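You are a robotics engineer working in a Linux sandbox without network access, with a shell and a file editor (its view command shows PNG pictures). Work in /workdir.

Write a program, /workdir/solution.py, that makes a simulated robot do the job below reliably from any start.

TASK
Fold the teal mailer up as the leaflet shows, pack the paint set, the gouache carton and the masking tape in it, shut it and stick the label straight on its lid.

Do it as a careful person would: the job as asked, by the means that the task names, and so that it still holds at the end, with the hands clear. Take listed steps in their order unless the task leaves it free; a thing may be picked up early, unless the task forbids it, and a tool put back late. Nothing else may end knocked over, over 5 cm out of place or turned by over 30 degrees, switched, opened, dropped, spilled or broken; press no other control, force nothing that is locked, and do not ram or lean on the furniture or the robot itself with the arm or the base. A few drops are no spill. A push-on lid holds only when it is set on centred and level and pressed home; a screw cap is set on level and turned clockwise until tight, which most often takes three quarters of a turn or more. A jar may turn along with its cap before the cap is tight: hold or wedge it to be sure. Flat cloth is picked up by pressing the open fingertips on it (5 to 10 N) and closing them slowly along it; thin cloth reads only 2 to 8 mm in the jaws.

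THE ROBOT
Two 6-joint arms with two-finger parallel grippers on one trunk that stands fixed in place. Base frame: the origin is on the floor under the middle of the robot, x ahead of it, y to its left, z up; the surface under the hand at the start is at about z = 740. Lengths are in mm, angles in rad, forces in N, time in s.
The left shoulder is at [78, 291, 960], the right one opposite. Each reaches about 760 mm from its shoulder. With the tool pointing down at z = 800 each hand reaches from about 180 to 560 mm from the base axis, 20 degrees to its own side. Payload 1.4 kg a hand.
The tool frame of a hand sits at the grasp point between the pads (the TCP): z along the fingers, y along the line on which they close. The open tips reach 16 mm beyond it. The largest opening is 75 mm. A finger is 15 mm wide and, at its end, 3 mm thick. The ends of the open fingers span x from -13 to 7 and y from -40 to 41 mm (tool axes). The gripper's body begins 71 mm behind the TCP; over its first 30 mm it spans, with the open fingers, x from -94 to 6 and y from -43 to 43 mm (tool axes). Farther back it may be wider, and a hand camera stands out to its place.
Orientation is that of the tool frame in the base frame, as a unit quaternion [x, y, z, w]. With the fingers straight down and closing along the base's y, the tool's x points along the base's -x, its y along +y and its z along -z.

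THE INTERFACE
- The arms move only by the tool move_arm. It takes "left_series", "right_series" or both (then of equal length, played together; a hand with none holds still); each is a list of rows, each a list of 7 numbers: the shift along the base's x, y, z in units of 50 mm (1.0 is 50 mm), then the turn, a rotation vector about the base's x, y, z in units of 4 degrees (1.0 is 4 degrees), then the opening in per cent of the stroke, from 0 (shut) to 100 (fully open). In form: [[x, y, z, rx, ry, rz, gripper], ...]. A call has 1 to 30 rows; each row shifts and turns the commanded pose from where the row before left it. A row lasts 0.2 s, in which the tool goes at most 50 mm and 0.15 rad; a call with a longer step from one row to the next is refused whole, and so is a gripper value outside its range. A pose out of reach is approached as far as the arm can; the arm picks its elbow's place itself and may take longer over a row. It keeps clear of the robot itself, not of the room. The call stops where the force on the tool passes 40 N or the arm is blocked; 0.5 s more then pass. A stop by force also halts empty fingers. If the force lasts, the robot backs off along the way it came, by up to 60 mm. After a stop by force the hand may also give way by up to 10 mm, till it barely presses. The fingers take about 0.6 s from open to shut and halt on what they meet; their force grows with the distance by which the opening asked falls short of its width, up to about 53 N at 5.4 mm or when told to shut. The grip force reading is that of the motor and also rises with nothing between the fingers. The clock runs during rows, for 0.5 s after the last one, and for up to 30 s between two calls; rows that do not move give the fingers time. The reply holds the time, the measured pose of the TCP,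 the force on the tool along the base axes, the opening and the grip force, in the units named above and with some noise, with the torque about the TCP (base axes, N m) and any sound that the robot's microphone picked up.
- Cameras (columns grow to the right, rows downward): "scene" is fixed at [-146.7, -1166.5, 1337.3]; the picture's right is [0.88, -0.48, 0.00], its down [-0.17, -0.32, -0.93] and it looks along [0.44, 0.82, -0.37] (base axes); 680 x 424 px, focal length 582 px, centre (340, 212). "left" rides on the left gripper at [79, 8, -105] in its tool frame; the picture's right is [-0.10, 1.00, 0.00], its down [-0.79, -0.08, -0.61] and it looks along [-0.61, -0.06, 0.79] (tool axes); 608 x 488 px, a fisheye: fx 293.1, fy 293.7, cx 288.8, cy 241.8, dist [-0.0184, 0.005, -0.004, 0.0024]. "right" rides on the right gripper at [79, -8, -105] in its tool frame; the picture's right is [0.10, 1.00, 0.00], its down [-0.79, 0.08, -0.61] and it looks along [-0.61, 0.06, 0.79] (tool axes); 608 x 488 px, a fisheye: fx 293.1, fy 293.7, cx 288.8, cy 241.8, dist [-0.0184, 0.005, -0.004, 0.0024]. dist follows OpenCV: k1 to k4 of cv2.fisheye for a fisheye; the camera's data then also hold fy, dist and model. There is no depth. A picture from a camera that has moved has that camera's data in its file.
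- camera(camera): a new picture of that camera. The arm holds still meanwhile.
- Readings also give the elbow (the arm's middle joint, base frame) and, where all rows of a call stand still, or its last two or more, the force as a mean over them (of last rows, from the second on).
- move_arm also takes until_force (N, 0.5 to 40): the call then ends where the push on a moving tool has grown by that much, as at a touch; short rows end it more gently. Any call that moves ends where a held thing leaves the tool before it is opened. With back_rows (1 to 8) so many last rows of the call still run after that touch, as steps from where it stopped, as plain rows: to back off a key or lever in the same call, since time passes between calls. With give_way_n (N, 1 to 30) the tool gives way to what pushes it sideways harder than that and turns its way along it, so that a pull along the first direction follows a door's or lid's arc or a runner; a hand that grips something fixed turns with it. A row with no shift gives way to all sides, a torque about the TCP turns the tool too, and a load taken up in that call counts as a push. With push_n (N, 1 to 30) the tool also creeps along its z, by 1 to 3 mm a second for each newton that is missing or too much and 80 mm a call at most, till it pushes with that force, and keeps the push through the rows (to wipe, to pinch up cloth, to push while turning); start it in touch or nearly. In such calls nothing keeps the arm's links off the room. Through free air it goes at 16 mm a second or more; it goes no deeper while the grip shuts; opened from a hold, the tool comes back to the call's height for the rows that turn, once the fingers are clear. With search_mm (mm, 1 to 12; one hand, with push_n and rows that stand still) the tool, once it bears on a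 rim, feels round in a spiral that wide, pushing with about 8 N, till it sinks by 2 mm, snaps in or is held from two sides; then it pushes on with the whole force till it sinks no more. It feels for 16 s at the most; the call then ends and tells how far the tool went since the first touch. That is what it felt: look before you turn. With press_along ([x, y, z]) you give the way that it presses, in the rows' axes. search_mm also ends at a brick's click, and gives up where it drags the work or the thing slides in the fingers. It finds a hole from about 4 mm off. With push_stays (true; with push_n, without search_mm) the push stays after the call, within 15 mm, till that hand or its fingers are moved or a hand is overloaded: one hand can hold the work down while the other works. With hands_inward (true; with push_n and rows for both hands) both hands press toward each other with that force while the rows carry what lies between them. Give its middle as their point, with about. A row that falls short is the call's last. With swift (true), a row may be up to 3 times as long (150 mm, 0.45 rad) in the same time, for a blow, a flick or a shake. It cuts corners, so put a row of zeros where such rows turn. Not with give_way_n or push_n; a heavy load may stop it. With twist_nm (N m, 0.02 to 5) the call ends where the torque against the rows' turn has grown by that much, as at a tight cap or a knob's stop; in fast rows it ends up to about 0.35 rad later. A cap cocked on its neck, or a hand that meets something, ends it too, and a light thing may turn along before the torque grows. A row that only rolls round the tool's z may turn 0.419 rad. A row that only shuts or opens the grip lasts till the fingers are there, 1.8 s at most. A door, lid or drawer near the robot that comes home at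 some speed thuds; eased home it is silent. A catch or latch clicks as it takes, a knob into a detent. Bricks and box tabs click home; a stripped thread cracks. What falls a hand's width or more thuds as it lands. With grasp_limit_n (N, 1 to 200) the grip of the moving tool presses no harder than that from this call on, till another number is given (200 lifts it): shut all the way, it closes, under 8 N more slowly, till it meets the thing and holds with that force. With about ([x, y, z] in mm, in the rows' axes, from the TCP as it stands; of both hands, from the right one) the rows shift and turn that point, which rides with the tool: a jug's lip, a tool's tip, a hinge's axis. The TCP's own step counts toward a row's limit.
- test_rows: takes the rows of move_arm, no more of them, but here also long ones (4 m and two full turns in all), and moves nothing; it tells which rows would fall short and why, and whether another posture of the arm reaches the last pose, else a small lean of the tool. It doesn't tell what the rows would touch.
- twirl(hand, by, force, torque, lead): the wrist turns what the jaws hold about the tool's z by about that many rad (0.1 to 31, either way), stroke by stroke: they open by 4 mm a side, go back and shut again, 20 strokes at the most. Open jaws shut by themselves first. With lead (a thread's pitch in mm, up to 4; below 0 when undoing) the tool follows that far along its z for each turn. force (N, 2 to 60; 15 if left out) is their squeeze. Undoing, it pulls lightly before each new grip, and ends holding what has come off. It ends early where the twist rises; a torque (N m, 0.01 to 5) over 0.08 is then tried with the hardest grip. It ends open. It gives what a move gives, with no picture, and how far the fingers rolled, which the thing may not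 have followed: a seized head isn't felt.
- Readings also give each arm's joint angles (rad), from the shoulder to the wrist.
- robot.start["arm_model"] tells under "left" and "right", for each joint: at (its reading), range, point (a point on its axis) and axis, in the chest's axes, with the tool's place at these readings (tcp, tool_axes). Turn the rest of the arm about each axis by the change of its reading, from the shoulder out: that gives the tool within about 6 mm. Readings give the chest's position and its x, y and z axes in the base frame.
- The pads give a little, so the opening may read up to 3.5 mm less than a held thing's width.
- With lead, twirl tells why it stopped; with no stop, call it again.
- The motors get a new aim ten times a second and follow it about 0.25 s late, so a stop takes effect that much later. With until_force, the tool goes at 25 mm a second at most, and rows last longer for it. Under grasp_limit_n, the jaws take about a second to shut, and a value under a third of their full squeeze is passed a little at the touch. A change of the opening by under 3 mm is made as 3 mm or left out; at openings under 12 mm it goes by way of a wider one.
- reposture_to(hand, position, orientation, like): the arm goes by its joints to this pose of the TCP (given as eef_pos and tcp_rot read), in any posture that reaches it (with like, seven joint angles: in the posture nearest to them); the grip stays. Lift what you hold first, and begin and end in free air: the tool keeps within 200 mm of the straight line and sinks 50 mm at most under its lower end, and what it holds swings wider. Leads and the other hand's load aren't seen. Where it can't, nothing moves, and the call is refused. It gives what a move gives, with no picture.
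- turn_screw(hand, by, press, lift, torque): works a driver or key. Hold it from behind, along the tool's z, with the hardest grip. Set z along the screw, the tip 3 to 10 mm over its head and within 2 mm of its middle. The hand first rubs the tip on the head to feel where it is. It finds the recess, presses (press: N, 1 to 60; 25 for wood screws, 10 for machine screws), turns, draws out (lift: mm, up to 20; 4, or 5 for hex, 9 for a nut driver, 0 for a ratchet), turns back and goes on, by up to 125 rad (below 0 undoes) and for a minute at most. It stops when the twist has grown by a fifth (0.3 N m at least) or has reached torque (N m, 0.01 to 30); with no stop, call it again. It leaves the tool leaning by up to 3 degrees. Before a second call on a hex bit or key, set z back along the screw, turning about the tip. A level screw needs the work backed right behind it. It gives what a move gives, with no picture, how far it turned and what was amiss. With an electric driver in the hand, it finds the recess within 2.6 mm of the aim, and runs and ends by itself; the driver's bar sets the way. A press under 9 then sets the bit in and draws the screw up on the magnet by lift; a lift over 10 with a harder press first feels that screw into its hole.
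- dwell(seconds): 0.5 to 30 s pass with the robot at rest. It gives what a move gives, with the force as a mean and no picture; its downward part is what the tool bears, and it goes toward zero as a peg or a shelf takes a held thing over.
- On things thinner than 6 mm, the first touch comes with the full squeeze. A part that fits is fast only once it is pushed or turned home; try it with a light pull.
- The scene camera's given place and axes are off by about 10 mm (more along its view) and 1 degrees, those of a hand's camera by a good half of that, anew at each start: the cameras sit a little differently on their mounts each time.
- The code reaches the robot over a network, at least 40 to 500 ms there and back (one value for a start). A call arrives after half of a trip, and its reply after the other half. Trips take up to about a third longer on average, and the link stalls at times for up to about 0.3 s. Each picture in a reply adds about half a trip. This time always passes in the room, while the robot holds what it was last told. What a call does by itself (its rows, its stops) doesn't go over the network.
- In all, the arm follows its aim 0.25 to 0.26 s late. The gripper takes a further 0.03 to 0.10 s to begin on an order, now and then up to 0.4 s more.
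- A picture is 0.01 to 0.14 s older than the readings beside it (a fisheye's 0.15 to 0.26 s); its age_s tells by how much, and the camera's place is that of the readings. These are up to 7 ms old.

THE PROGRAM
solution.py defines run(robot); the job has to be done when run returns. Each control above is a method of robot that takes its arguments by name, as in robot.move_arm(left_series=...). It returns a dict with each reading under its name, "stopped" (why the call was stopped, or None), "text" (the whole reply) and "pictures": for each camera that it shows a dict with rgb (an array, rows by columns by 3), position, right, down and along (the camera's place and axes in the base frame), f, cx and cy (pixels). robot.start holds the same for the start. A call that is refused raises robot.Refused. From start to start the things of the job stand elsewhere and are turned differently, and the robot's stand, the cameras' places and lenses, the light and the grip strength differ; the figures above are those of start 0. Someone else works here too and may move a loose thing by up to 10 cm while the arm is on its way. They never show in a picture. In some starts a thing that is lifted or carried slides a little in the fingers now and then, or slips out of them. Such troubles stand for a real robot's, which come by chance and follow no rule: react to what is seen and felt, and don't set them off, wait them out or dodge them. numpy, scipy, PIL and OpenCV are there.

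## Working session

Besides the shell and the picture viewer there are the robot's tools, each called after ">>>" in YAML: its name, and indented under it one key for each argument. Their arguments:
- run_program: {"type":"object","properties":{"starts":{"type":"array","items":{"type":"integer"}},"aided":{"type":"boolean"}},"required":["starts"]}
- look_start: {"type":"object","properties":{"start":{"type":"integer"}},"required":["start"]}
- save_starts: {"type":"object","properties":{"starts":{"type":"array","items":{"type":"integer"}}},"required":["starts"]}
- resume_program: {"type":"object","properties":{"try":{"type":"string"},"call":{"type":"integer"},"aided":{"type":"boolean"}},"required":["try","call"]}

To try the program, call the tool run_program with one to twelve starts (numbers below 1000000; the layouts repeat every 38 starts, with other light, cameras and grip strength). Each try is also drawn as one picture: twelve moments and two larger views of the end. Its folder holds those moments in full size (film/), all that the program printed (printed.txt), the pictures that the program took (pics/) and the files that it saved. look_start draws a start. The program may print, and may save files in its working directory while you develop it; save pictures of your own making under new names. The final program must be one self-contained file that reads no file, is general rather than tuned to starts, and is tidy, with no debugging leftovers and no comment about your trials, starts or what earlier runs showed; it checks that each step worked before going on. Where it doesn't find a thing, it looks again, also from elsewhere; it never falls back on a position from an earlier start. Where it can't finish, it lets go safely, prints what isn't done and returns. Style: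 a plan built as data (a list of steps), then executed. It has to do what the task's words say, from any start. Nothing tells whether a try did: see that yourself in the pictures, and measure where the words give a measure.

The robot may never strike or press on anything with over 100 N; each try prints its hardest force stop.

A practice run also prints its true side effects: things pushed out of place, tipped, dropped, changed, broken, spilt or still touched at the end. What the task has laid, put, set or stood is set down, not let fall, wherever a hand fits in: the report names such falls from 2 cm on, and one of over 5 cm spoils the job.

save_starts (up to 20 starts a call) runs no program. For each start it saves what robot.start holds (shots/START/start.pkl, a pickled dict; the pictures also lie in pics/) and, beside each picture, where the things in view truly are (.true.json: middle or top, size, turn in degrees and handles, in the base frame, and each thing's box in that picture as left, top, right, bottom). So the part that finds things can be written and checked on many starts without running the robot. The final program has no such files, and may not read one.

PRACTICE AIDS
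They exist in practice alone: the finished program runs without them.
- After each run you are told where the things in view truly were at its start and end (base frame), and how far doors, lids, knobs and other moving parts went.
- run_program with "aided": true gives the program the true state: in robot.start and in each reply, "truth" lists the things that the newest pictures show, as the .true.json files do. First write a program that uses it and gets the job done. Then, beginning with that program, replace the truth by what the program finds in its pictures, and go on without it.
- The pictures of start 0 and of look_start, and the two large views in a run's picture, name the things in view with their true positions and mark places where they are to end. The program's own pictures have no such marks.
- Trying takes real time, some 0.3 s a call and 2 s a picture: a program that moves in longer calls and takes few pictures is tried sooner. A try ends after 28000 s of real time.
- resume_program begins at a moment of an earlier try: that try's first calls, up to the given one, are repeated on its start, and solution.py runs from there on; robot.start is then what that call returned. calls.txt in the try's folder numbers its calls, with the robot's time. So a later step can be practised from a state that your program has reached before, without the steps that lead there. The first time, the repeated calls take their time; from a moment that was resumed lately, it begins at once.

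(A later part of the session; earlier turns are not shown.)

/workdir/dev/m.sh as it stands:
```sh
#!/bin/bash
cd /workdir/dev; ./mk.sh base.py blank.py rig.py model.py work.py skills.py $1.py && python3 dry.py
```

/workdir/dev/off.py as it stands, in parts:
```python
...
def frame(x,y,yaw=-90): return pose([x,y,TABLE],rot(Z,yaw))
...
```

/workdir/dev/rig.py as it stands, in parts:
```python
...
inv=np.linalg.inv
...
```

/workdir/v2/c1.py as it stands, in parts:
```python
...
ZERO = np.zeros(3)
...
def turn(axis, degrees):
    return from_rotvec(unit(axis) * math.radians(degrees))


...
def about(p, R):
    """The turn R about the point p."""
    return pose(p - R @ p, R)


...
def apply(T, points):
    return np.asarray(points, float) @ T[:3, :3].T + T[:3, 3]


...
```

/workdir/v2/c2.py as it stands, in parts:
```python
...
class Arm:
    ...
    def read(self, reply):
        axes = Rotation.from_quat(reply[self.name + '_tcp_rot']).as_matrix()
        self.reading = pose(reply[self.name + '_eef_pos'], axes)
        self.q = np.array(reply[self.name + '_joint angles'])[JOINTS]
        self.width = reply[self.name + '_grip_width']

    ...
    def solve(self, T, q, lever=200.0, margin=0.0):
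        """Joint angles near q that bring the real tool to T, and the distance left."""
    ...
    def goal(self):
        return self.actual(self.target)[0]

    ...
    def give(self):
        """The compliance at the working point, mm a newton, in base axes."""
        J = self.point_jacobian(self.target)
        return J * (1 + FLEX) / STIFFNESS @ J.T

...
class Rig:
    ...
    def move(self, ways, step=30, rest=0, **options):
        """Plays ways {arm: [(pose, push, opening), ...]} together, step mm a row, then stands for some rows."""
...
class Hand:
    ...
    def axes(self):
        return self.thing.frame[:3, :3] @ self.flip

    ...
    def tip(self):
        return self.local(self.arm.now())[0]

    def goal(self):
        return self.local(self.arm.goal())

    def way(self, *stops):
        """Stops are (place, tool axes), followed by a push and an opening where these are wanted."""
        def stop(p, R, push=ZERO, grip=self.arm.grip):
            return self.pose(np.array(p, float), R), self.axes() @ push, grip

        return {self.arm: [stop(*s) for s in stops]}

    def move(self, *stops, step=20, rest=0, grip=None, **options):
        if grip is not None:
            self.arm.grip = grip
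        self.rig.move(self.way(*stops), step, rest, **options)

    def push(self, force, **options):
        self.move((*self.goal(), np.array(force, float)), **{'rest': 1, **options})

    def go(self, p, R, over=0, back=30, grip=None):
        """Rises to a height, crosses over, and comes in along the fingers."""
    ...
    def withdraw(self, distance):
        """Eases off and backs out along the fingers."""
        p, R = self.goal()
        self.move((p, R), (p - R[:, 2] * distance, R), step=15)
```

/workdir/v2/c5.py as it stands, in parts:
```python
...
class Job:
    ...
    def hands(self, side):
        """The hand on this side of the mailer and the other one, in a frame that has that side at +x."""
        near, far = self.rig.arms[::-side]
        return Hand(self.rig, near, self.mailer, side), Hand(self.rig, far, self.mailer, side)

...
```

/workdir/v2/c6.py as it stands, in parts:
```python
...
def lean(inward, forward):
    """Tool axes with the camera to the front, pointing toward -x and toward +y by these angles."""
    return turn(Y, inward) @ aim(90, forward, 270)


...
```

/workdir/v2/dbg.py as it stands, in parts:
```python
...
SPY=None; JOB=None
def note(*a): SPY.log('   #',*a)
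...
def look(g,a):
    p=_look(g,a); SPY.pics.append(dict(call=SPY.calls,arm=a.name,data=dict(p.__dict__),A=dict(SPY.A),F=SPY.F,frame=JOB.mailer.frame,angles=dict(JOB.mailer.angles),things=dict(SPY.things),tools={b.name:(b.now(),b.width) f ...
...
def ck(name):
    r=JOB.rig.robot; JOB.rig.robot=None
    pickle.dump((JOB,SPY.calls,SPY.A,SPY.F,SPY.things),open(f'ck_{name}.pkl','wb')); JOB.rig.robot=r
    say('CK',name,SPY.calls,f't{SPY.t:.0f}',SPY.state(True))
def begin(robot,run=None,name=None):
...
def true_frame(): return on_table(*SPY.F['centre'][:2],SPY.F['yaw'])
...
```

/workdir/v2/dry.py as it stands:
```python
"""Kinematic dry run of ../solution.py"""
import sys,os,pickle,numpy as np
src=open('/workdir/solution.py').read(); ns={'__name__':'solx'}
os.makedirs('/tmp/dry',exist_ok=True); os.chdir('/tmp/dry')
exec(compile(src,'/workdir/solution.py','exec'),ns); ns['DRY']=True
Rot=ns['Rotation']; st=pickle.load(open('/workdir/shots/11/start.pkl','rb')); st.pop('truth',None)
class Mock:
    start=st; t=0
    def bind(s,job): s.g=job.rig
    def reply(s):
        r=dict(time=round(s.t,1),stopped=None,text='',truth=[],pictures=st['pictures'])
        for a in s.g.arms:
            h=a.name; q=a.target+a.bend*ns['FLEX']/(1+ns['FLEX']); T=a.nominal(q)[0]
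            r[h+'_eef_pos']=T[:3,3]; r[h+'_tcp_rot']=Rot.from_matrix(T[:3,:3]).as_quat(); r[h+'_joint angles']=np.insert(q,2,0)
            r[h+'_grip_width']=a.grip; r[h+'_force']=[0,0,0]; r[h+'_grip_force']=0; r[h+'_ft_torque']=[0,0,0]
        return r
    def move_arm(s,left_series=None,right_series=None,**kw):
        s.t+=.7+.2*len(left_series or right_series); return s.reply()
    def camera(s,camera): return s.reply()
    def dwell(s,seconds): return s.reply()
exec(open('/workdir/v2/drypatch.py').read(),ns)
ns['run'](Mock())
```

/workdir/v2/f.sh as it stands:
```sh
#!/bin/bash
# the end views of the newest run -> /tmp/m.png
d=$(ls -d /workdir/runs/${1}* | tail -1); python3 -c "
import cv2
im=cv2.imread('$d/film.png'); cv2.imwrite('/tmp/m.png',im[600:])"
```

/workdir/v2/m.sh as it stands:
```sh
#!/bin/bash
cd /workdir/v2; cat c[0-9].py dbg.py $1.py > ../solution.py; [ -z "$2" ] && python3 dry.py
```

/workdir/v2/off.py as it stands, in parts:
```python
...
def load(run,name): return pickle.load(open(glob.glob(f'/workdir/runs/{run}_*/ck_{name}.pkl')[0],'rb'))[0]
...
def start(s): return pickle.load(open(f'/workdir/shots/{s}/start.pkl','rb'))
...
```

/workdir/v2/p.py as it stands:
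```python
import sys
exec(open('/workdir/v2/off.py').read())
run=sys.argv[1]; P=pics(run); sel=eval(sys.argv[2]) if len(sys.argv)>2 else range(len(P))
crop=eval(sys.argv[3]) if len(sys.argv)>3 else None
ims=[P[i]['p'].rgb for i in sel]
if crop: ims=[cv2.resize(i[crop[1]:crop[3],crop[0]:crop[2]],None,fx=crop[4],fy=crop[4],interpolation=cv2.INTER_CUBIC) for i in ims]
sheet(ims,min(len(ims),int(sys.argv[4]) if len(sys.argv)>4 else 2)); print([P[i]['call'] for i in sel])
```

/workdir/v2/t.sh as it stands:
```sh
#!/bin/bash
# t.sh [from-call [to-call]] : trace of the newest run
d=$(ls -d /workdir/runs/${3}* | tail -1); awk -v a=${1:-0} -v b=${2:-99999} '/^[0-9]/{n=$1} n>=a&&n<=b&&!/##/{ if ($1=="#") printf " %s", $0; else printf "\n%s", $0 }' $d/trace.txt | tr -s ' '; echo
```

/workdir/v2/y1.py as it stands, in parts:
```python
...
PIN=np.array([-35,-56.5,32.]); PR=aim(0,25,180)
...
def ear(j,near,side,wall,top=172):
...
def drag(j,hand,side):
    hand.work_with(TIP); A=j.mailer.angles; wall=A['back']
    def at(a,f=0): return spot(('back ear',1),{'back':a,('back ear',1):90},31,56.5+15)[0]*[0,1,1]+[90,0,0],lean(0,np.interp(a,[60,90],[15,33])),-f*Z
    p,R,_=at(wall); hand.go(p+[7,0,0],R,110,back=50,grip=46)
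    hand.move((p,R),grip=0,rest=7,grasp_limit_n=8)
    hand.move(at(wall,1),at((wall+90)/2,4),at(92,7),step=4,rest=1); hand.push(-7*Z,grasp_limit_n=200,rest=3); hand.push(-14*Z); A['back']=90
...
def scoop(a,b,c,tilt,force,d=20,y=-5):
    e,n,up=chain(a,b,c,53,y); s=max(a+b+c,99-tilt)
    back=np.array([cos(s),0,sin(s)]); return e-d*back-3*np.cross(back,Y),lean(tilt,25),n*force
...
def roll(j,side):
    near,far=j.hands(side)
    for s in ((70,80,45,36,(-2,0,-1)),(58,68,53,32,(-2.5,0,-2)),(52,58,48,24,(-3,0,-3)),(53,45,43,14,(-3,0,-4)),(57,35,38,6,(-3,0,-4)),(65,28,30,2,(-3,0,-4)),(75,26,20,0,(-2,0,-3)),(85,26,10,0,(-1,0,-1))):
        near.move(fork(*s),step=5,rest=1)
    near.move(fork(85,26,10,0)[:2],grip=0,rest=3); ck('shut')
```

```bash
cd /workdir/v2; cat >> y1.py <<'E'
def reach(h,p,R,push=ZERO,tol=2,most=4,n=3,**k):
    f=np.zeros(3); p=np.array(p,float)
    for _ in range(n):
        h.move((p,R,push+f),rest=1,**k); lag=p-h.tip()
        if norm(lag)<tol: break
        f=f+np.linalg.solve(h.axes().T@h.arm.give()@h.axes(),lag)*.8; f*=min(1,most/norm(f))
    return lag
def pinch(j,side,over=110):
    _,h=j.hands(-side); h.go(PIN,PR,over,back=45,grip=36); h.move((PIN,PR),grip=0,rest=4); h.push(-15*Z); j.mailer.angles['front']=90
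def unpinch(j,side):
    _,h=j.hands(-side); h.move((PIN,PR),step=8); h.move((PIN,PR),grip=36,rest=3); h.move((PIN+[-25,0,60],PR),(PIN+[-110,0,70],PR))
def under(j,side):
    near,far=j.hands(side); p,R=far.goal(); T=about(np.array([-93,0,0.]),turn(Y,-5))
    far.move((apply(T,p),T[:3,:3]@R,-6*Z),step=8,rest=2); Rn=lean(42,25)
    near.go(np.array([222,-5,16.]),Rn,110,back=20,grip=0)
    near.move(([222,-5,11],Rn),([196,-5,10],Rn),step=5,rest=1)
    j.rig.move({**far.way((p,R,-14*Z)),**near.way(scoop(10,6,4,42,.7))},step=6,rest=2); ck('under')
    for s in ((22,11,6,44,1.2),(38,15,8,46,1.5),(55,18,8,46,1.5),(72,20,8,44,2),(88,22,9,42,2)): near.move(scoop(*s),step=8)
    ck('up')
E
cat > x19.py <<'E'
exec(open('/workdir/v2/y1.py').read())
def experiment(robot):
    j=begin(robot,'083','e1'); h,L=j.hands(1); A=j.mailer.angles; A.update(back=64,lid=-16)
    j.gauge=j.mailer.frame@inv(true_frame())
    ear(j,h,1,'back'); A['back']=55; h.go(np.array([170,0,110.]),lean(25,10),back=0); ck('e2'); unpinch(j,-1); pinch(j,1); ck('p2'); L,h=j.hands(-1)
    ear(j,L,-1,'front'); ck('e3'); ear(j,L,-1,'back'); ck('e4'); L.go(np.array([200,0,110.]),lean(25,10),back=0)
    unpinch(j,1); ck('free'); h,L=j.hands(1); drag(j,h,1); ck('drag')
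    under(j,-1); roll(j,-1)
E
./m.sh x19 >/dev/null; grep 'GAP\|JOI\|BODY\|HIT' /tmp/dry/trace.txt; true
```

```text
162 R 158,93,14 e0,0,0 w0 |  rHIT table:12@8
163 R 55,57,32 e-0,0,-0 f-0,3,-1 w0 |  rHIT BEr:2@3
173 L -96,-107,29 e0,0,0 w0 |  lHIT FEl:4@18
176 L -158,94,9 e0,0,0 w0 |  lHIT table:6@8
177 L -55,62,31 e0,0,0 f0,2,-2 w0 |  lHIT BEl:2@3
186 R 90,25,15 e0,0,0 f0,0,-7 w0 !BEr |  rHIT BEr:3@8
207 L -90,-5,26 e0,0,0 w0 !FEl |  lHIT FEl:2@0
```

>>> resume_program:
  try: "083_start11"
  call: 161
  aided: true

```text
start 11: the program ran to its end; ended at 456 s after 46 calls; force stops 0; side effects: pc mailer is still touched; pc mailer right front ear is still touched; pc mailer right back ear is still touched; pc mailer right side is still touched; pc mailer left side is still touched; pc mailer left inner is still touched; picture: runs/085_start11/film.png
truly, at the start (base frame, mm): teal mailer middle [424.0, 25.0, 741.0], turned -67.0 degrees; paint set middle [518.0, 330.0, 750.0], turned 20.0 degrees; teal mailer inside top [428.0, 27.0, 743.0], turned -67.0 degrees; gouache carton middle [405.0, 340.0, 751.0], turned 161.0 degrees; masking tape middle [441.0, 507.0, 749.0], turned 161.0 degrees; label middle [473.0, -305.0, 815.0], turned -85.0 degrees; teal mailer left inner wall middle [353.0, 193.0, 741.0], turned to 0.0 degrees (shut 90.0, open 0.0); sienna watercolour pan middle [393.0, -558.0, 752.0], turned -91.0 degrees; teal mailer left wall top middle [365.0, 165.0, 741.0], turned to 0.0 degrees (shut 90.0, open 0.0); teal mailer left outer wall middle [377.0, 136.0, 741.0], turned to -0.0 degrees (shut 90.0, open 0.0); lime watercolour pan middle [457.0, -557.0, 752.0], turned -84.0 degrees; rose watercolour pan middle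 [393.0, -603.0, 752.0], turned -90.0 degrees; teal mailer left front ear middle [303.0, 98.0, 741.0], turned to -0.0 degrees (shut 90.0, open 0.0); label feeder middle [523.0, -301.0, 777.0], turned -85.0 degrees; teal mailer left back ear middle [455.0, 163.0, 741.0], turned to 0.0 degrees (shut 90.0, open 0.0); grey watercolour pan middle [457.0, -605.0, 752.0], turned -93.0 degrees
truly, at the end (base frame, mm): teal mailer middle [409.0, 26.0, 743.0], turned -92.0 degrees; paint set middle [518.0, 330.0, 750.0], turned 20.0 degrees; teal mailer inside top [413.0, 25.0, 744.0], turned -92.0 degrees; gouache carton middle [405.0, 340.0, 751.0], turned 161.0 degrees; masking tape middle [441.0, 507.0, 749.0], turned 161.0 degrees; label middle [473.0, -305.0, 815.0], turned -85.0 degrees; teal mailer left inner wall middle [412.0, 105.0, 773.0], turned to 78.3 degrees (shut 90.0, open 0.0); teal mailer right back ear middle [439.0, -66.0, 768.0], turned to 88.6 degrees (shut 90.0, open 0.0); teal mailer left outer wall middle [413.0, 119.0, 771.0], turned to 88.8 degrees (shut 90.0, open 0.0); teal mailer left front ear middle [381.0, 116.0, 769.0], turned to 89.5 degrees (shut 90.0, open 0.0); teal mailer left wall top middle [412.0, 116.0, 799.0], turned to 86.5 degrees (shut 90.0, open 0.0); teal mailer right outer wall middle [405.0, -95.0, 741.0], turned to 0.7 degrees (shut 90.0, open 0.0); teal mailer right front ear middle [375.0, -63.0, 767.0], turned to 91.1 degrees (shut 90.0, open 0.0); teal mailer left back ear middle [445.0, 114.0, 771.0], turned to 89.4 degrees (shut 90.0, open 0.0); teal mailer right wall top middle [404.0, -126.0, 742.0], turned to 0.2 degrees (shut 90.0, open 0.0); teal mailer right inner wall middle [403.0, -156.0, 742.0], turned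 to 0.0 degrees (shut 90.0, open 0.0)
truly, parts that move: teal mailer left inner wall turns from 90 (shut) to 0 (open) degrees: 0 at the start, 0 to 78.3 on the way, 78.3 at the end; teal mailer left wall top turns from 90 (shut) to 0 (open) degrees: 0 at the start, 0 to 98.3 on the way, 86.5 at the end; teal mailer left outer wall turns from 90 (shut) to 0 (open) degrees: -0 at the start, -0.4 to 90.5 on the way, 88.8 at the end; teal mailer left front ear turns from 90 (shut) to 0 (open) degrees: -0 at the start, -41.7 to 172 on the way, 89.5 at the end; teal mailer left back ear turns from 90 (shut) to 0 (open) degrees: 0 at the start, -3 to 161.5 on the way, 89.4 at the end; teal mailer front wall turns from 90 (shut) to 0 (open) degrees: 87.4 at the start, 87.4 to 91.6 on the way, 91.4 at the end; teal mailer back wall turns from 90 (shut) to 0 (open) degrees: 0 at the start, 0 to 136.2 on the way, 88.5 at the end; teal mailer right front ear turns from 90 (shut) to 0 (open) degrees: -41.7 at the start, -41.7 to 172 on the way, 91.1 at the end
CK e2 165 t362 FEl=-42 BEl=-1 FEr=92 fr=90 ba=52 li=-16 BEr=84 fl=-1 @=(407,25,742,-90,0)
CK p2 172 t379 FEl=-42 BEl=-1 FEr=92 fr=90 ba=52 li=-16 BEr=84 fl=-1 @=(410,25,742,-90,0)
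CK e3 175 t392 FEl=91 BEl=-1 FEr=92 fr=90 ba=52 li=-16 BEr=84 fl=-1 @=(410,25,742,-90,0)
CK e4 178 t402 FEl=91 BEl=84 FEr=92 fr=90 ba=51 li=-16 BEr=84 fl=-1 @=(410,25,742,-90,0)
CK free 182 t411 FEl=91 BEl=84 FEr=92 fr=90 ba=51 li=-16 BEr=84 fl=-1 @=(410,25,741,-90,0)
CK drag 188 t425 FEl=91 BEl=84 FEr=91 fr=90 ba=88 li=-16 BEr=89 fl=-1 @=(411,29,742,-91,0)
CK under 193 t434 Il=3 Tl=4 Ol=6 FEl=91 BEl=84 FEr=90 fr=92 ba=88 li=-16 BEr=88 fl=-1 @=(410,26,741,-92,0)
CK up 198 t442 Il=8 Tl=15 Ol=90 FEl=91 BEl=90 FEr=90 fr=92 ba=88 li=-16 BEr=88 fl=-1 @=(410,26,741,-92,0)
CK shut 207 t456 Il=78 Tl=86 Ol=89 FEl=90 BEl=89 FEr=91 fr=91 ba=88 Or=1 li=-16 BEr=89 fl=-1 @=(409,26,743,-92,1)
END 207 t456 Il=78 Tl=86 Ol=89 FEl=90 BEl=89 FEr=91 fr=91 ba=88 Or=1 li=-16 BEr=89 fl=-1 @=(409,26,743,-92,1) []
```

```bash
cd /workdir/v2; ./t.sh
```

```text
162 R 160,94,17 e2,1,2 w0 | 
163 R 56,66,36 e1,8,5 f-0,3,-1 w0 | ba=48 BEr=162 # FEl=-42 BEl=-1 FEr=92 fr=90 ba=48 li=-16 BEr=162 fl=-1 @=(407,25,742,-90,0)
164 R 80,42,86 e0,1,1 w0 | ba=52 BEr=85
165 R 171,-0,110 e1,-0,-0 w0 | BEr=84
166 L -31,-55,36 e4,1,4 w2 !fr | @=(409,25,742,-90,1)
167 L -30,-53,37 e5,4,5 w36 | fr=89 @=(411,25,741,-89,0)
168 L -145,-57,104 e0,-1,2 w36 | 
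169 R 55,-56,73 e1,0,0 w36 | 
170 R 34,-56,32 e-1,0,0 w36 | 
171 R 34,-56,32 e-1,1,0 w2 !fr | fr=90 @=(410,25,742,-90,0)
172 R 32,-55,35 e-3,1,3 f0,0,-15 w2 !fr | 
173 L -93,-105,32 e2,2,3 w0 | 
174 L -57,-42,32 e-1,2,3 f0,-3,-0 w0 !FEl | FEl=172 # FEl=172 BEl=-1 FEr=92 fr=90 ba=52 li=-16 BEr=84 fl=-1 @=(410,25,742,-90,0)
175 L -79,-24,74 e0,2,0 w0 | FEl=91
176 L -156,99,12 e2,5,4 w0 | 
177 L -56,72,36 e-0,10,5 f0,2,-2 w0 | BEl=162 ba=47 @=(410,25,741,-90,0) # FEl=91 BEl=162 FEr=92 fr=90 ba=47 li=-16 BEr=84 fl=-1 @=(410,25,741,-90,0)
178 L -78,48,88 e2,1,1 w0 | BEl=84 ba=51 @=(410,25,742,-90,0)
179 L -199,2,111 e1,2,1 w0 | 
180 R 34,-57,32 e-1,-0,0 w2 !fr | 
181 R 35,-56,32 e-0,0,0 w36 | @=(410,25,741,-90,0)
182 R 148,-57,103 e3,-1,1 w36 | 
183 R 98,24,80 e1,-3,0 w46 | 
184 R 97,39,31 e0,-1,-0 w46 | 
185 R 90,39,30 e-0,-1,-2 w15 | BEr=88
186 R 89,25,13 e-1,-0,-2 f0,0,-7 w3 !BEr | FEr=91 ba=88 BEr=89 @=(411,29,741,-91,0)
187 R 89,25,13 e-1,-0,-2 f0,0,-7 w3 !BEr | 
188 R 88,25,14 e-2,-0,-1 f0,0,-14 w3 !BEr | @=(411,29,742,-91,0)
189 R 92,26,12 e0,1,-4 f0,0,-6 w3 !BEr | FEr=90 fr=92 Or=4 @=(410,28,748,-92,4)
190 L -234,-11,31 e0,3,2 w0 | @=(410,28,747,-92,4)
191 L -220,-2,18 e2,3,2 w0 | 
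192 L -205,-2,7 e-9,3,-3 w0 | Or=3 @=(411,28,747,-92,3)
193 L -202,-0,11 e-6,5,0 f0,0,1 w0 R 92,24,12 e2,-1,-3 f0,0,-14 w3 !BEr,FEr | Il=3 Tl=4 Ol=6 Or=0 BEr=88 @=(410,26,741,-92,0)
194 L -189,-0,41 e-6,5,1 f1,0,1 w0 | Il=13 Tl=14 Ol=12
195 L -159,-1,69 e1,4,2 f1,0,1 w0 | Il=8 Ol=36 @=(410,26,742,-92,0)
196 L -134,-4,87 e2,1,2 f1,0,0 w0 | Il=7 Tl=13 Ol=57 BEl=86 FEr=91
197 L -104,-5,96 e5,0,2 f2,0,-0 w0 | Il=6 Tl=12 Ol=77 FEr=90
198 L -79,-2,96 e2,3,2 f2,0,-1 w0 | Il=8 Tl=15 Ol=90 BEl=90 @=(410,26,741,-92,0)
199 L -77,-1,76 e11,4,9 f2,0,-1 w45 | Il=13 Tl=38
200 L -70,-1,62 e10,4,8 f2,0,-2 w53 | Tl=62
201 L -68,-1,54 e6,4,6 f3,0,-3 w49 | Il=25 Tl=69
202 L -71,-2,42 e3,3,2 f3,0,-4 w43 !Ol,Tl | Il=47 Tl=75 Ol=88 BEl=89 fr=91 @=(410,26,742,-92,0)
203 L -70,-3,34 e6,2,1 f3,0,-4 w37 !Ol,Tl | Il=49 Tl=86 Ol=90 BEl=90 FEr=91 @=(410,26,741,-92,0)
204 L -75,-3,29 e5,2,2 f3,0,-4 w29 !Tl,Ol,FEl | Il=51 Tl=98
205 L -78,-3,30 e7,2,4 f2,0,-3 w21 !Tl,Il,Ol | Il=61 FEl=90 @=(409,26,742,-92,0)
206 L -81,-3,31 e9,2,5 f1,0,-1 w18 !Tl,Ol,Il | Il=75 Tl=88 Ol=89 BEl=89 Or=1 @=(409,26,742,-92,1)
207 L -82,-2,31 e8,3,5 w18 !Tl,Ol,Il | Il=78 Tl=86 BEr=89 @=(409,26,743,-92,1)
```

```bash
cd /workdir/v2; ls ../runs/085_start11/ ../runs/085_start11/film | head -40; ./f.sh; tail -3 ../runs/085_start11/calls.txt | cut -c1-300
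```

```text
../runs/085_start11/:
calls.txt
ck_drag.pkl
ck_e2.pkl
ck_e3.pkl
ck_e4.pkl
ck_free.pkl
ck_p2.pkl
ck_shut.pkl
ck_under.pkl
ck_up.pkl
film
film.png
pics.pkl
printed.txt
solution.py
trace.txt

../runs/085_start11/film:
00_257s.png
01_271s.png
02_287s.png
03_303s.png
04_324s.png
05_341s.png
06_359s.png
07_379s.png
08_400s.png
09_422s.png
10_445s.png
11_456s.png
205 453.5 s move_arm
206 454.5 s move_arm
207 455.9 s move_arm
```

View /tmp/m.png

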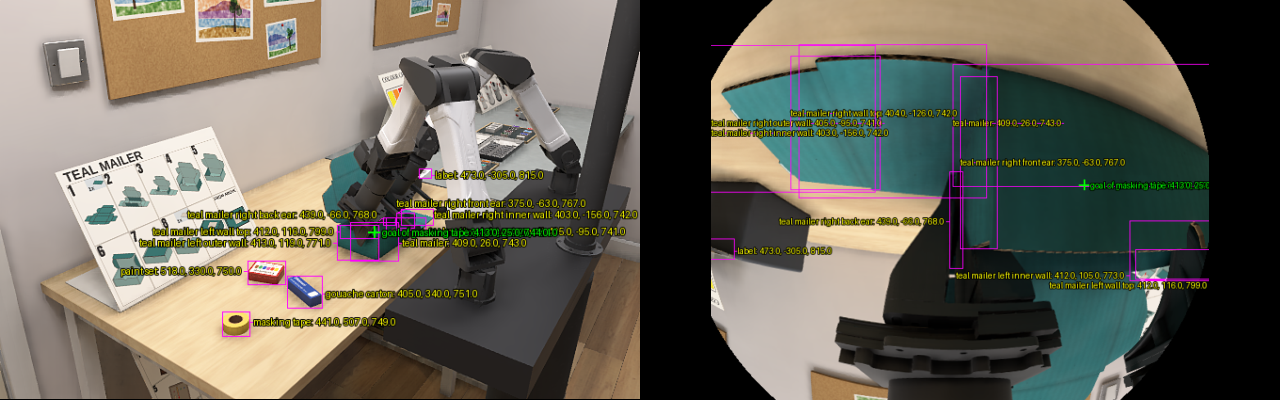

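```bash
cd /workdir/v2; cat > x19.py <<'E'
exec(open('/workdir/v2/y1.py').read())
def experiment(robot):
    j=begin(robot,'085','shut'); L,h=j.hands(-1); note(SPY.last.get('left_grip_force'))
    R=lean(0,28)
    for z in (22,14,8):
        L.move(([84,-5,L.tip()[2]],R,-Z),grip=30,rest=2); L.move(([84,-5,z],R,-2*Z),rest=1); L.move(([90,-5,z],R,-2*Z),grip=0,rest=6); note(SPY.last['left_grip_force'],SPY.last['text'][-200:].replace('\n',' ') if 0 else '')
    ck('low'); L.move(([88,-5,10],R),grip=40,rest=3); L.withdraw(70); j.rig.look(L.arm); ck('off')
E
./m.sh x19 n
```

```text
(no output)
```

>>> resume_program:
  try: "085_start11"
  call: 207
  aided: true

```text
start 11: the program ran to its end; ended at 473 s after 12 calls; force stops 0; side effects: pc mailer is still touched; pc mailer right back ear is still touched; pc mailer right side is still touched; picture: runs/086_start11/film.png
truly, at the start (base frame, mm): teal mailer middle [424.0, 25.0, 741.0], turned -67.0 degrees; paint set middle [518.0, 330.0, 750.0], turned 20.0 degrees; teal mailer inside top [428.0, 27.0, 743.0], turned -67.0 degrees; gouache carton middle [405.0, 340.0, 751.0], turned 161.0 degrees; masking tape middle [441.0, 507.0, 749.0], turned 161.0 degrees; label middle [473.0, -305.0, 815.0], turned -85.0 degrees; teal mailer left inner wall middle [353.0, 193.0, 741.0], turned to 0.0 degrees (shut 90.0, open 0.0); sienna watercolour pan middle [393.0, -558.0, 752.0], turned -91.0 degrees; teal mailer left wall top middle [365.0, 165.0, 741.0], turned to 0.0 degrees (shut 90.0, open 0.0); teal mailer left outer wall middle [377.0, 136.0, 741.0], turned to -0.0 degrees (shut 90.0, open 0.0); lime watercolour pan middle [457.0, -557.0, 752.0], turned -84.0 degrees; rose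 watercolour pan middle [393.0, -603.0, 752.0], turned -90.0 degrees; teal mailer left front ear middle [303.0, 98.0, 741.0], turned to -0.0 degrees (shut 90.0, open 0.0); label feeder middle [523.0, -301.0, 777.0], turned -85.0 degrees; teal mailer left back ear middle [455.0, 163.0, 741.0], turned to 0.0 degrees (shut 90.0, open 0.0); grey watercolour pan middle [457.0, -605.0, 752.0], turned -93.0 degrees
truly, at the end (base frame, mm): teal mailer middle [409.0, 25.0, 741.0], turned -91.0 degrees; paint set middle [518.0, 330.0, 750.0], turned 20.0 degrees; gouache carton middle [405.0, 340.0, 751.0], turned 161.0 degrees; masking tape middle [441.0, 507.0, 749.0], turned 161.0 degrees; label middle [473.0, -305.0, 815.0], turned -85.0 degrees; teal mailer right back ear middle [440.0, -67.0, 769.0], turned to 88.5 degrees (shut 90.0, open 0.0); teal mailer right outer wall middle [406.0, -96.0, 741.0], turned to 0.0 degrees (shut 90.0, open 0.0); teal mailer right front ear middle [376.0, -65.0, 767.0], turned to 88.6 degrees (shut 90.0, open 0.0); teal mailer left wall top middle [412.0, 115.0, 798.0], turned to 69.4 degrees (shut 90.0, open 0.0); teal mailer left front ear middle [380.0, 116.0, 767.0], turned to 89.5 degrees (shut 90.0, open 0.0); teal mailer right wall top middle [406.0, -127.0, 742.0], turned to 0.2 degrees (shut 90.0, open 0.0); teal mailer left inner wall middle [411.0, 111.0, 772.0], turned to 109.0 degrees (shut 90.0, open 0.0); teal mailer left outer wall middle [412.0, 118.0, 769.0], turned to 89.8 degrees (shut 90.0, open 0.0); teal mailer right inner wall middle [405.0, -157.0, 742.0], turned to 0.0 degrees (shut 90.0, open 0.0); teal mailer left back ear middle [445.0, 114.0, 769.0], turned to 89.5 degrees (shut 90.0, open 0.0); teal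 mailer back wall middle [468.0, 23.0, 769.0], turned to 86.5 degrees (shut 90.0, open 0.0)
truly, parts that move: teal mailer left inner wall turns from 90 (shut) to 0 (open) degrees: 0 at the start, 0 to 111.3 on the way, 109 at the end; teal mailer left wall top turns from 90 (shut) to 0 (open) degrees: 0 at the start, 0 to 98.3 on the way, 69.4 at the end; teal mailer left outer wall turns from 90 (shut) to 0 (open) degrees: -0 at the start, -0.4 to 90.5 on the way, 89.8 at the end; teal mailer left front ear turns from 90 (shut) to 0 (open) degrees: -0 at the start, -41.7 to 172 on the way, 89.5 at the end; teal mailer left back ear turns from 90 (shut) to 0 (open) degrees: 0 at the start, -1.2 to 161.5 on the way, 89.5 at the end; teal mailer front wall turns from 90 (shut) to 0 (open) degrees: 90.5 at the start, 89.3 to 91.6 on the way, 91.4 at the end; teal mailer right front ear turns from 90 (shut) to 0 (open) degrees: 91.9 at the start, 88.6 to 91.9 on the way, 88.6 at the end; teal mailer right outer wall turns from 90 (shut) to 0 (open) degrees: 0 at the start, 0 to 3.8 on the way, 0 at the end
CK low 216 t469 Il=111 Tl=70 Ol=90 FEl=90 BEl=90 FEr=89 fr=91 ba=88 li=-16 BEr=88 fl=-1 @=(409,25,741,-91,0)
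CK off 219 t473 Il=109 Tl=69 Ol=90 FEl=90 BEl=90 FEr=89 fr=91 ba=88 li=-16 BEr=88 fl=-1 @=(409,25,741,-91,0)
END 219 t473 Il=109 Tl=69 Ol=90 FEl=90 BEl=90 FEr=89 fr=91 ba=88 li=-16 BEr=88 fl=-1 @=(409,25,741,-91,0) []
```

```bash
cd /workdir/v2; ./t.sh
```

```text
 # 36.9
208 L -76,-2,36 e8,3,4 f0,0,-1 w30 !Tl,Il,Ol | Il=62 Tl=85 Ol=88 FEl=89 Or=0 BEr=88 @=(409,26,741,-92,0)
209 L -78,-2,22 e6,3,0 f0,0,-2 w30 !Ol,Tl,FEl | Il=65 Tl=90 FEl=90
210 L -85,-2,23 e5,3,1 f0,0,-2 w9 !FEl,Tl,Il | Il=111 Tl=69 Ol=90 BEl=90 FEr=89 @=(410,25,741,-92,0) # 51.6 
211 L -80,-3,25 e4,2,1 f0,0,-1 w30 !Ol,Tl,FEl | Il=90 Tl=70 Ol=88 FEl=89 BEl=89 @=(410,26,741,-92,0)
212 L -81,-6,10 e3,-1,-4 f0,0,-2 w30 !Ol,Tl | Il=89 Tl=74 FEl=90
213 L -86,-6,11 e4,-1,-3 f0,0,-2 w9 !FEl,Tl,Ol | Il=111 Tl=69 Ol=90 BEl=90 @=(409,25,741,-91,0) # 51.7 
214 L -82,-4,10 e2,1,-1 f0,0,-1 w30 !Ol,Tl | Il=96 Tl=70 Ol=89 BEl=89
215 L -82,-4,9 e2,0,1 f0,0,-2 w30 !Ol,Tl | Il=95
216 L -85,-4,10 e5,1,2 f0,0,-2 w9 !FEl,Tl,Il | Il=111 Ol=90 BEl=90 # 52.0 
217 L -85,-2,10 e3,3,-0 w41 | Il=109 Tl=69
218 L -88,-36,72 e0,2,0 w41 | 
```

```bash
cd /workdir/v2; cat > x19.py <<'E'
exec(open('/workdir/v2/y1.py').read())
def experiment(robot):
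    j=begin(robot,'085','shut'); L,h=j.hands(-1)
    R=lean(0,28)
    def tell(): note({k:v for k,v in SPY.last.items() if k not in SPY.start and k!='text'},[l for l in SPY.last['text'].split('\n') if not any(w in l for w in ('left_','right_','chest','time'))])
    L.move(([84,-5,L.tip()[2]],R,-Z),grip=30,rest=2); L.move(([84,-5,12],R,-2*Z),rest=1); L.move(([90,-5,12],R,-2*Z),grip=0,rest=6); tell()
    L.move(([88,-5,12],R),grip=44,rest=4); tell(); robot.dwell(seconds=3); L.move(([88,-5,12],R),grip=0,rest=6); tell(); L.move(([88,-5,12],R),grip=44,rest=4); tell()
    L.withdraw(50); j.rig.look(L.arm); ck('off')
E
./m.sh x19 n
```

```text
(no output)
```

>>> resume_program:
  try: "085_start11"
  call: 207
  aided: true

```text
start 11: the program ran to its end; ended at 472 s after 9 calls; force stops 0; side effects: pc mailer is still touched; pc mailer right front ear is still touched; pc mailer right back ear is still touched; pc mailer right side is still touched; picture: runs/087_start11/film.png
truly, at the start (base frame, mm): teal mailer middle [424.0, 25.0, 741.0], turned -67.0 degrees; paint set middle [518.0, 330.0, 750.0], turned 20.0 degrees; teal mailer inside top [428.0, 27.0, 743.0], turned -67.0 degrees; gouache carton middle [405.0, 340.0, 751.0], turned 161.0 degrees; masking tape middle [441.0, 507.0, 749.0], turned 161.0 degrees; label middle [473.0, -305.0, 815.0], turned -85.0 degrees; teal mailer left inner wall middle [353.0, 193.0, 741.0], turned to 0.0 degrees (shut 90.0, open 0.0); sienna watercolour pan middle [393.0, -558.0, 752.0], turned -91.0 degrees; teal mailer left wall top middle [365.0, 165.0, 741.0], turned to 0.0 degrees (shut 90.0, open 0.0); teal mailer left outer wall middle [377.0, 136.0, 741.0], turned to -0.0 degrees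 (shut 90.0, open 0.0); lime watercolour pan middle [457.0, -557.0, 752.0], turned -84.0 degrees; rose watercolour pan middle [393.0, -603.0, 752.0], turned -90.0 degrees; teal mailer left front ear middle [303.0, 98.0, 741.0], turned to -0.0 degrees (shut 90.0, open 0.0); label feeder middle [523.0, -301.0, 777.0], turned -85.0 degrees; teal mailer left back ear middle [455.0, 163.0, 741.0], turned to 0.0 degrees (shut 90.0, open 0.0); grey watercolour pan middle [457.0, -605.0, 752.0], turned -93.0 degrees
truly, at the end (base frame, mm): teal mailer middle [409.0, 25.0, 741.0], turned -92.0 degrees; paint set middle [518.0, 330.0, 750.0], turned 20.0 degrees; gouache carton middle [405.0, 340.0, 751.0], turned 161.0 degrees; masking tape middle [441.0, 507.0, 749.0], turned 161.0 degrees; label middle [473.0, -305.0, 815.0], turned -85.0 degrees; teal mailer right back ear middle [439.0, -66.0, 769.0], turned to 88.3 degrees (shut 90.0, open 0.0); teal mailer right outer wall middle [406.0, -96.0, 742.0], turned to 0.1 degrees (shut 90.0, open 0.0); teal mailer left wall top middle [412.0, 115.0, 797.0], turned to 78.4 degrees (shut 90.0, open 0.0); teal mailer left front ear middle [381.0, 116.0, 767.0], turned to 89.5 degrees (shut 90.0, open 0.0); teal mailer right front ear middle [375.0, -63.0, 767.0], turned to 90.6 degrees (shut 90.0, open 0.0); teal mailer left inner wall middle [411.0, 112.0, 771.0], turned to 100.7 degrees (shut 90.0, open 0.0); teal mailer left outer wall middle [412.0, 119.0, 769.0], turned to 89.6 degrees (shut 90.0, open 0.0); teal mailer right wall top middle [405.0, -127.0, 742.0], turned to 0.2 degrees (shut 90.0, open 0.0); teal mailer left back ear middle [444.0, 114.0, 769.0], turned to 89.5 degrees (shut 90.0, open 0.0); teal mailer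 right inner wall middle [404.0, -157.0, 742.0], turned to 0.0 degrees (shut 90.0, open 0.0); teal mailer back wall middle [466.0, 24.0, 769.0], turned to 88.0 degrees (shut 90.0, open 0.0)
truly, parts that move: teal mailer left inner wall turns from 90 (shut) to 0 (open) degrees: 0 at the start, 0 to 107.1 on the way, 100.7 at the end; teal mailer left wall top turns from 90 (shut) to 0 (open) degrees: 0 at the start, 0 to 92.6 on the way, 78.4 at the end; teal mailer left outer wall turns from 90 (shut) to 0 (open) degrees: -0 at the start, -0 to 89.9 on the way, 89.6 at the end; teal mailer left front ear turns from 90 (shut) to 0 (open) degrees: -0 at the start, -0 to 89.5 on the way, 89.5 at the end; teal mailer left back ear turns from 90 (shut) to 0 (open) degrees: 0 at the start, 0 to 89.5 on the way, 89.5 at the end; teal mailer right back ear turns from 90 (shut) to 0 (open) degrees: 88.6 at the start, 88.3 to 88.6 on the way, 88.3 at the end; teal mailer right outer wall turns from 90 (shut) to 0 (open) degrees: 0.7 at the start, 0.1 to 0.7 on the way, 0.1 at the end; teal mailer right front ear turns from 90 (shut) to 0 (open) degrees: 91.1 at the start, 90.5 to 91.1 on the way, 90.6 at the end
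CK off 215 t472 Il=101 Tl=78 Ol=90 FEl=90 BEl=89 FEr=91 fr=91 ba=88 li=-16 BEr=88 fl=-1 @=(409,25,741,-92,0)
END 215 t472 Il=101 Tl=78 Ol=90 FEl=90 BEl=89 FEr=91 fr=91 ba=88 li=-16 BEr=88 fl=-1 @=(409,25,741,-92,0) []
```

```bash
cd /workdir/v2; ./t.sh | cut -c1-700
```

```text
208 L -77,-1,35 e7,4,4 f0,0,-1 w30 !Tl,Ol,Il | Il=62 Tl=84 Ol=88 FEl=89 Or=0 BEr=88 @=(409,26,741,-92,0)
209 L -78,-3,11 e6,2,-1 f0,0,-2 w30 !Ol,Tl,FEl | Il=68 Tl=93 Ol=89 FEl=90
210 L -85,-4,10 e5,1,-2 f0,0,-2 w9 !FEl,Tl,Il | Il=107 Tl=73 Ol=90 FEr=90 @=(409,25,741,-92,0) # {} ["left joints allow a turn about the tool's z of: [2.618, -1.571]"]
211 L -85,-2,12 e3,3,-0 w44 | Il=103 Tl=76 FEr=91 # {} ["left joints allow a turn about the tool's z of: [2.618, -1.571]"]
212 L -85,-1,13 e3,4,1 w9 !FEl,Tl,Il | Il=102 Tl=78 # {} ["left joints allow a turn about the tool's z of: [2.618, -1.571]"]
213 L -86,-1,13 e2,4,1 w44 | Il=101 # {} ["left joints allow a turn about the tool's z of: [2.618, -1.571]"]
214 L -88,-27,56 e0,2,0 w44 | 
```

```bash
cd /workdir/v2; python3 - <<'E'
import pickle
s=pickle.load(open('/workdir/shots/11/start.pkl','rb')); print(list(s)); print(s['text'][:1500])
E
grep -il 'click\|thud' ../runs/*/*.txt | head; python3 p.py 087 >/dev/null; ls /tmp/*.png | head
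```

```text
['stopped', 'text', 'time', 'left_eef_pos', 'left_tcp_rot', 'left_force', 'left_ft_torque', 'left_grip_width', 'left_grip_force', 'left_joint angles', 'left_elbow', 'right_eef_pos', 'right_tcp_rot', 'right_force', 'right_ft_torque', 'right_grip_width', 'right_grip_force', 'right_joint angles', 'right_elbow', 'chest position', 'chest axes', 'pictures', 'arm_model']
time: 0.0
left_eef_pos: [308.0, 246.2, 1003.9]
left_tcp_rot: [0.0, 1.0, -0.004, 0.001]
left_force: [0.3, -0.1, -0.4]
left_ft_torque: [-0.02, -0.02, 0.02]
left_grip_width: 74.9
left_grip_force: 0.0
left_joint angles: [0.178, 0.094, 0.0, 1.632, 1.412, 1.564, 0.178]
left_elbow: [104.1, 292.1, 1223.2]
right_eef_pos: [297.8, -398.4, 951.6]
right_tcp_rot: [0.002, 1.0, -0.009, -0.006]
right_force: [-1.0, 0.1, -0.4]
right_ft_torque: [0.01, -0.03, 0.01]
right_grip_width: 74.9
right_grip_force: 0.1
right_joint angles: [-0.325, 0.112, 0.0, 1.822, 1.213, 1.593, -0.321]
right_elbow: [106.8, -316.0, 1221.8]
chest position: [0.0, 0.1, 959.9]
chest axes: [[1.0, 0.0004, 0.0], [-0.0004, 1.0, 0.0], [0.0, 0.0, 1.0]]
../runs/053_start11/trace.txt
../runs/067_start11/trace.txt
/tmp/m.png
/tmp/m2.png
```

```bash
cd /workdir/v2; grep -i 'click\|thud' ../runs/*/trace.txt | cut -c1-330; python3 - <<'E'
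import cv2,glob
f=sorted(glob.glob('/workdir/runs/087_start11/pics/*.png')); print(f)
im=cv2.imread(f[-1]); cv2.imwrite('/tmp/m.png',cv2.resize(im[60:440,100:520],None,fx=2,fy=2,interpolation=cv2.INTER_CUBIC))
E
```

```text
../runs/053_start11/trace.txt:56 R 116,218,41 e-1,0,2 w60 | Wr=1 fl=-2 @=(126,60,154,-64,103) heard: thud
../runs/067_start11/trace.txt:158 L -46,-59,93 e4,0,2 w28 | @=(356,218,179,-41,71) heard: thud
../runs/067_start11/trace.txt:159 L -40,-59,172 e-0,1,2 w28 | @=(624,509,3,43,1) heard: thud
['/workdir/runs/087_start11/pics/262_left.png']
```

View /tmp/m.png

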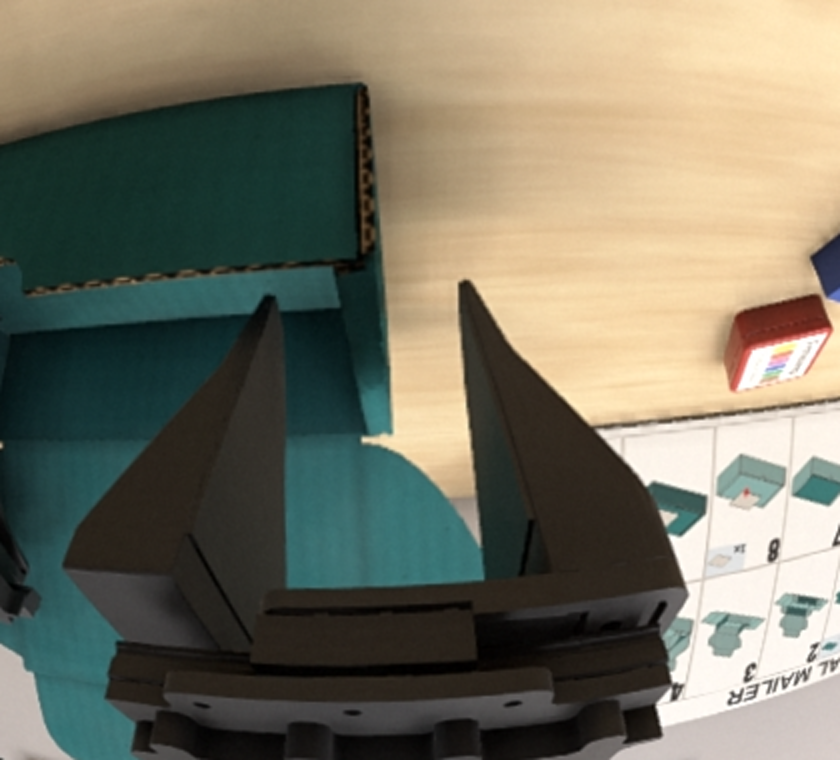

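```bash
cd /workdir/v2; cat > x19.py <<'E'
exec(open('/workdir/v2/y1.py').read())
def experiment(robot):
    j=begin(robot,'087','off'); L,h=j.hands(-1); R=lean(0,20)
    L.go(np.array([88,-5,66.]),R,back=10,grip=0)
    for f in (2,5,10,20): L.move(([88,-5,58],R,-f*Z),step=5,rest=2)
    L.withdraw(20); ck('pressed'); L.go(np.array([65,-5,10.]),lean(0,28),75,back=60)
    for f in (2,5,10): L.move(([82,-5,10],lean(0,28),f*X),step=5,rest=2)
    L.move(([65,-5,10],lean(0,28))); L.withdraw(60); ck('off')
E
./m.sh x19 n
```

```text
(no output)
```

>>> resume_program:
  try: "087_start11"
  call: 215
  aided: true

```text
start 11: the program ran to its end; ended at 494 s after 14 calls; force stops 0; side effects: pc mailer is still touched; pc mailer right back ear is still touched; pc mailer right side is still touched; pc mailer right front ear is still touched; picture: runs/088_start11/film.png
truly, at the start (base frame, mm): teal mailer middle [424.0, 25.0, 741.0], turned -67.0 degrees; paint set middle [518.0, 330.0, 750.0], turned 20.0 degrees; teal mailer inside top [428.0, 27.0, 743.0], turned -67.0 degrees; gouache carton middle [405.0, 340.0, 751.0], turned 161.0 degrees; masking tape middle [441.0, 507.0, 749.0], turned 161.0 degrees; label middle [473.0, -305.0, 815.0], turned -85.0 degrees; teal mailer left inner wall middle [353.0, 193.0, 741.0], turned to 0.0 degrees (shut 90.0, open 0.0); sienna watercolour pan middle [393.0, -558.0, 752.0], turned -91.0 degrees; teal mailer left wall top middle [365.0, 165.0, 741.0], turned to 0.0 degrees (shut 90.0, open 0.0); teal mailer left outer wall middle [377.0, 136.0, 741.0], turned to -0.0 degrees (shut 90.0, open 0.0); lime watercolour pan middle [457.0, -557.0, 752.0], turned -84.0 degrees; rose watercolour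 pan middle [393.0, -603.0, 752.0], turned -90.0 degrees; teal mailer left front ear middle [303.0, 98.0, 741.0], turned to -0.0 degrees (shut 90.0, open 0.0); label feeder middle [523.0, -301.0, 777.0], turned -85.0 degrees; teal mailer left back ear middle [455.0, 163.0, 741.0], turned to 0.0 degrees (shut 90.0, open 0.0); grey watercolour pan middle [457.0, -605.0, 752.0], turned -93.0 degrees
truly, at the end (base frame, mm): teal mailer middle [412.0, 36.0, 741.0], turned -95.0 degrees; paint set middle [518.0, 330.0, 750.0], turned 20.0 degrees; gouache carton middle [405.0, 340.0, 751.0], turned 161.0 degrees; masking tape middle [441.0, 507.0, 749.0], turned 161.0 degrees; label middle [473.0, -305.0, 815.0], turned -85.0 degrees; teal mailer right back ear middle [436.0, -58.0, 768.0], turned to 85.2 degrees (shut 90.0, open 0.0); teal mailer right outer wall middle [401.0, -84.0, 741.0], turned to -0.0 degrees (shut 90.0, open 0.0); teal mailer right front ear middle [372.0, -51.0, 767.0], turned to 87.5 degrees (shut 90.0, open 0.0); teal mailer left front ear middle [390.0, 129.0, 767.0], turned to 89.5 degrees (shut 90.0, open 0.0); teal mailer left wall top middle [421.0, 126.0, 797.0], turned to 89.3 degrees (shut 90.0, open 0.0); teal mailer right wall top middle [398.0, -115.0, 742.0], turned to 0.2 degrees (shut 90.0, open 0.0); teal mailer front wall middle [357.0, 42.0, 769.0], turned to 91.4 degrees (shut 90.0, open 0.0); teal mailer left inner wall middle [420.0, 122.0, 770.0], turned to 90.0 degrees (shut 90.0, open 0.0); teal mailer left outer wall middle [421.0, 129.0, 769.0], turned to 89.5 degrees (shut 90.0, open 0.0); teal mailer right inner wall middle [395.0, -145.0, 742.0], turned to 0.0 degrees (shut 90.0, open 0.0); teal mailer back wall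 middle [469.0, 31.0, 769.0], turned to 88.2 degrees (shut 90.0, open 0.0)
truly, parts that move: teal mailer left inner wall turns from 90 (shut) to 0 (open) degrees: 0 at the start, 0 to 107.1 on the way, 90 at the end; teal mailer left wall top turns from 90 (shut) to 0 (open) degrees: 0 at the start, 0 to 92.6 on the way, 89.3 at the end; teal mailer left outer wall turns from 90 (shut) to 0 (open) degrees: -0 at the start, -0 to 90.1 on the way, 89.5 at the end; teal mailer left front ear turns from 90 (shut) to 0 (open) degrees: -0 at the start, -0 to 89.6 on the way, 89.5 at the end; teal mailer left back ear turns from 90 (shut) to 0 (open) degrees: 0 at the start, 0 to 0 on the way, 0 at the end; teal mailer right back ear turns from 90 (shut) to 0 (open) degrees: 88.6 at the start, 85.2 to 88.6 on the way, 85.2 at the end; teal mailer right outer wall turns from 90 (shut) to 0 (open) degrees: 0.7 at the start, 0 to 0.7 on the way, -0 at the end; teal mailer right front ear turns from 90 (shut) to 0 (open) degrees: 91.1 at the start, 87.5 to 91.1 on the way, 87.5 at the end
CK pressed 222 t483 Il=94 Tl=85 Ol=90 FEl=90 BEl=89 FEr=91 fr=91 ba=88 li=-16 BEr=88 fl=-1 @=(409,25,741,-92,0)
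CK off 229 t494 Il=90 Tl=89 Ol=90 FEl=90 BEl=89 FEr=88 fr=91 ba=88 li=-16 BEr=85 fl=-1 @=(412,36,741,-95,0)
END 229 t494 Il=90 Tl=89 Ol=90 FEl=90 BEl=89 FEr=88 fr=91 ba=88 li=-16 BEr=85 fl=-1 @=(412,36,741,-95,0) []
```

```bash
cd /workdir/v2; ./t.sh | cut -c1-700
```

```text
216 L -87,-7,77 e1,2,2 w0 | 
217 L -88,-4,67 e0,1,1 w0 | 
218 L -86,-3,64 e2,2,6 f0,0,-2 w0 | Il=98 Tl=81 heard: click, click
219 L -86,-3,64 e2,2,6 f0,0,-5 w0 | 
220 L -85,-3,65 e3,2,7 f0,0,-10 w0 | 
221 L -84,-3,66 e4,2,8 f0,0,-20 w0 | Il=94 Tl=85
222 L -84,-8,81 e4,4,4 w0 | 
223 L -64,-32,65 e1,2,2 w0 | 
224 L -63,-3,13 e2,2,3 w0 | 
225 L -64,2,19 e18,7,9 f-2,-0,0 w0 | FEr=90 @=(410,26,741,-92,0)
226 L -65,2,20 e17,7,9 f-5,-0,0 w0 | Tl=86 @=(411,27,741,-93,0)
227 L -80,8,23 e2,13,13 f-10,-0,0 w0 !Tl,Il,Ol | Il=90 Tl=89 FEr=88 BEr=85 @=(412,36,741,-96,0)
228 L -61,-1,11 e4,4,1 w0 | 
229 L -63,-32,64 e2,2,1 w0 | @=(412,36,741,-95,0)
```

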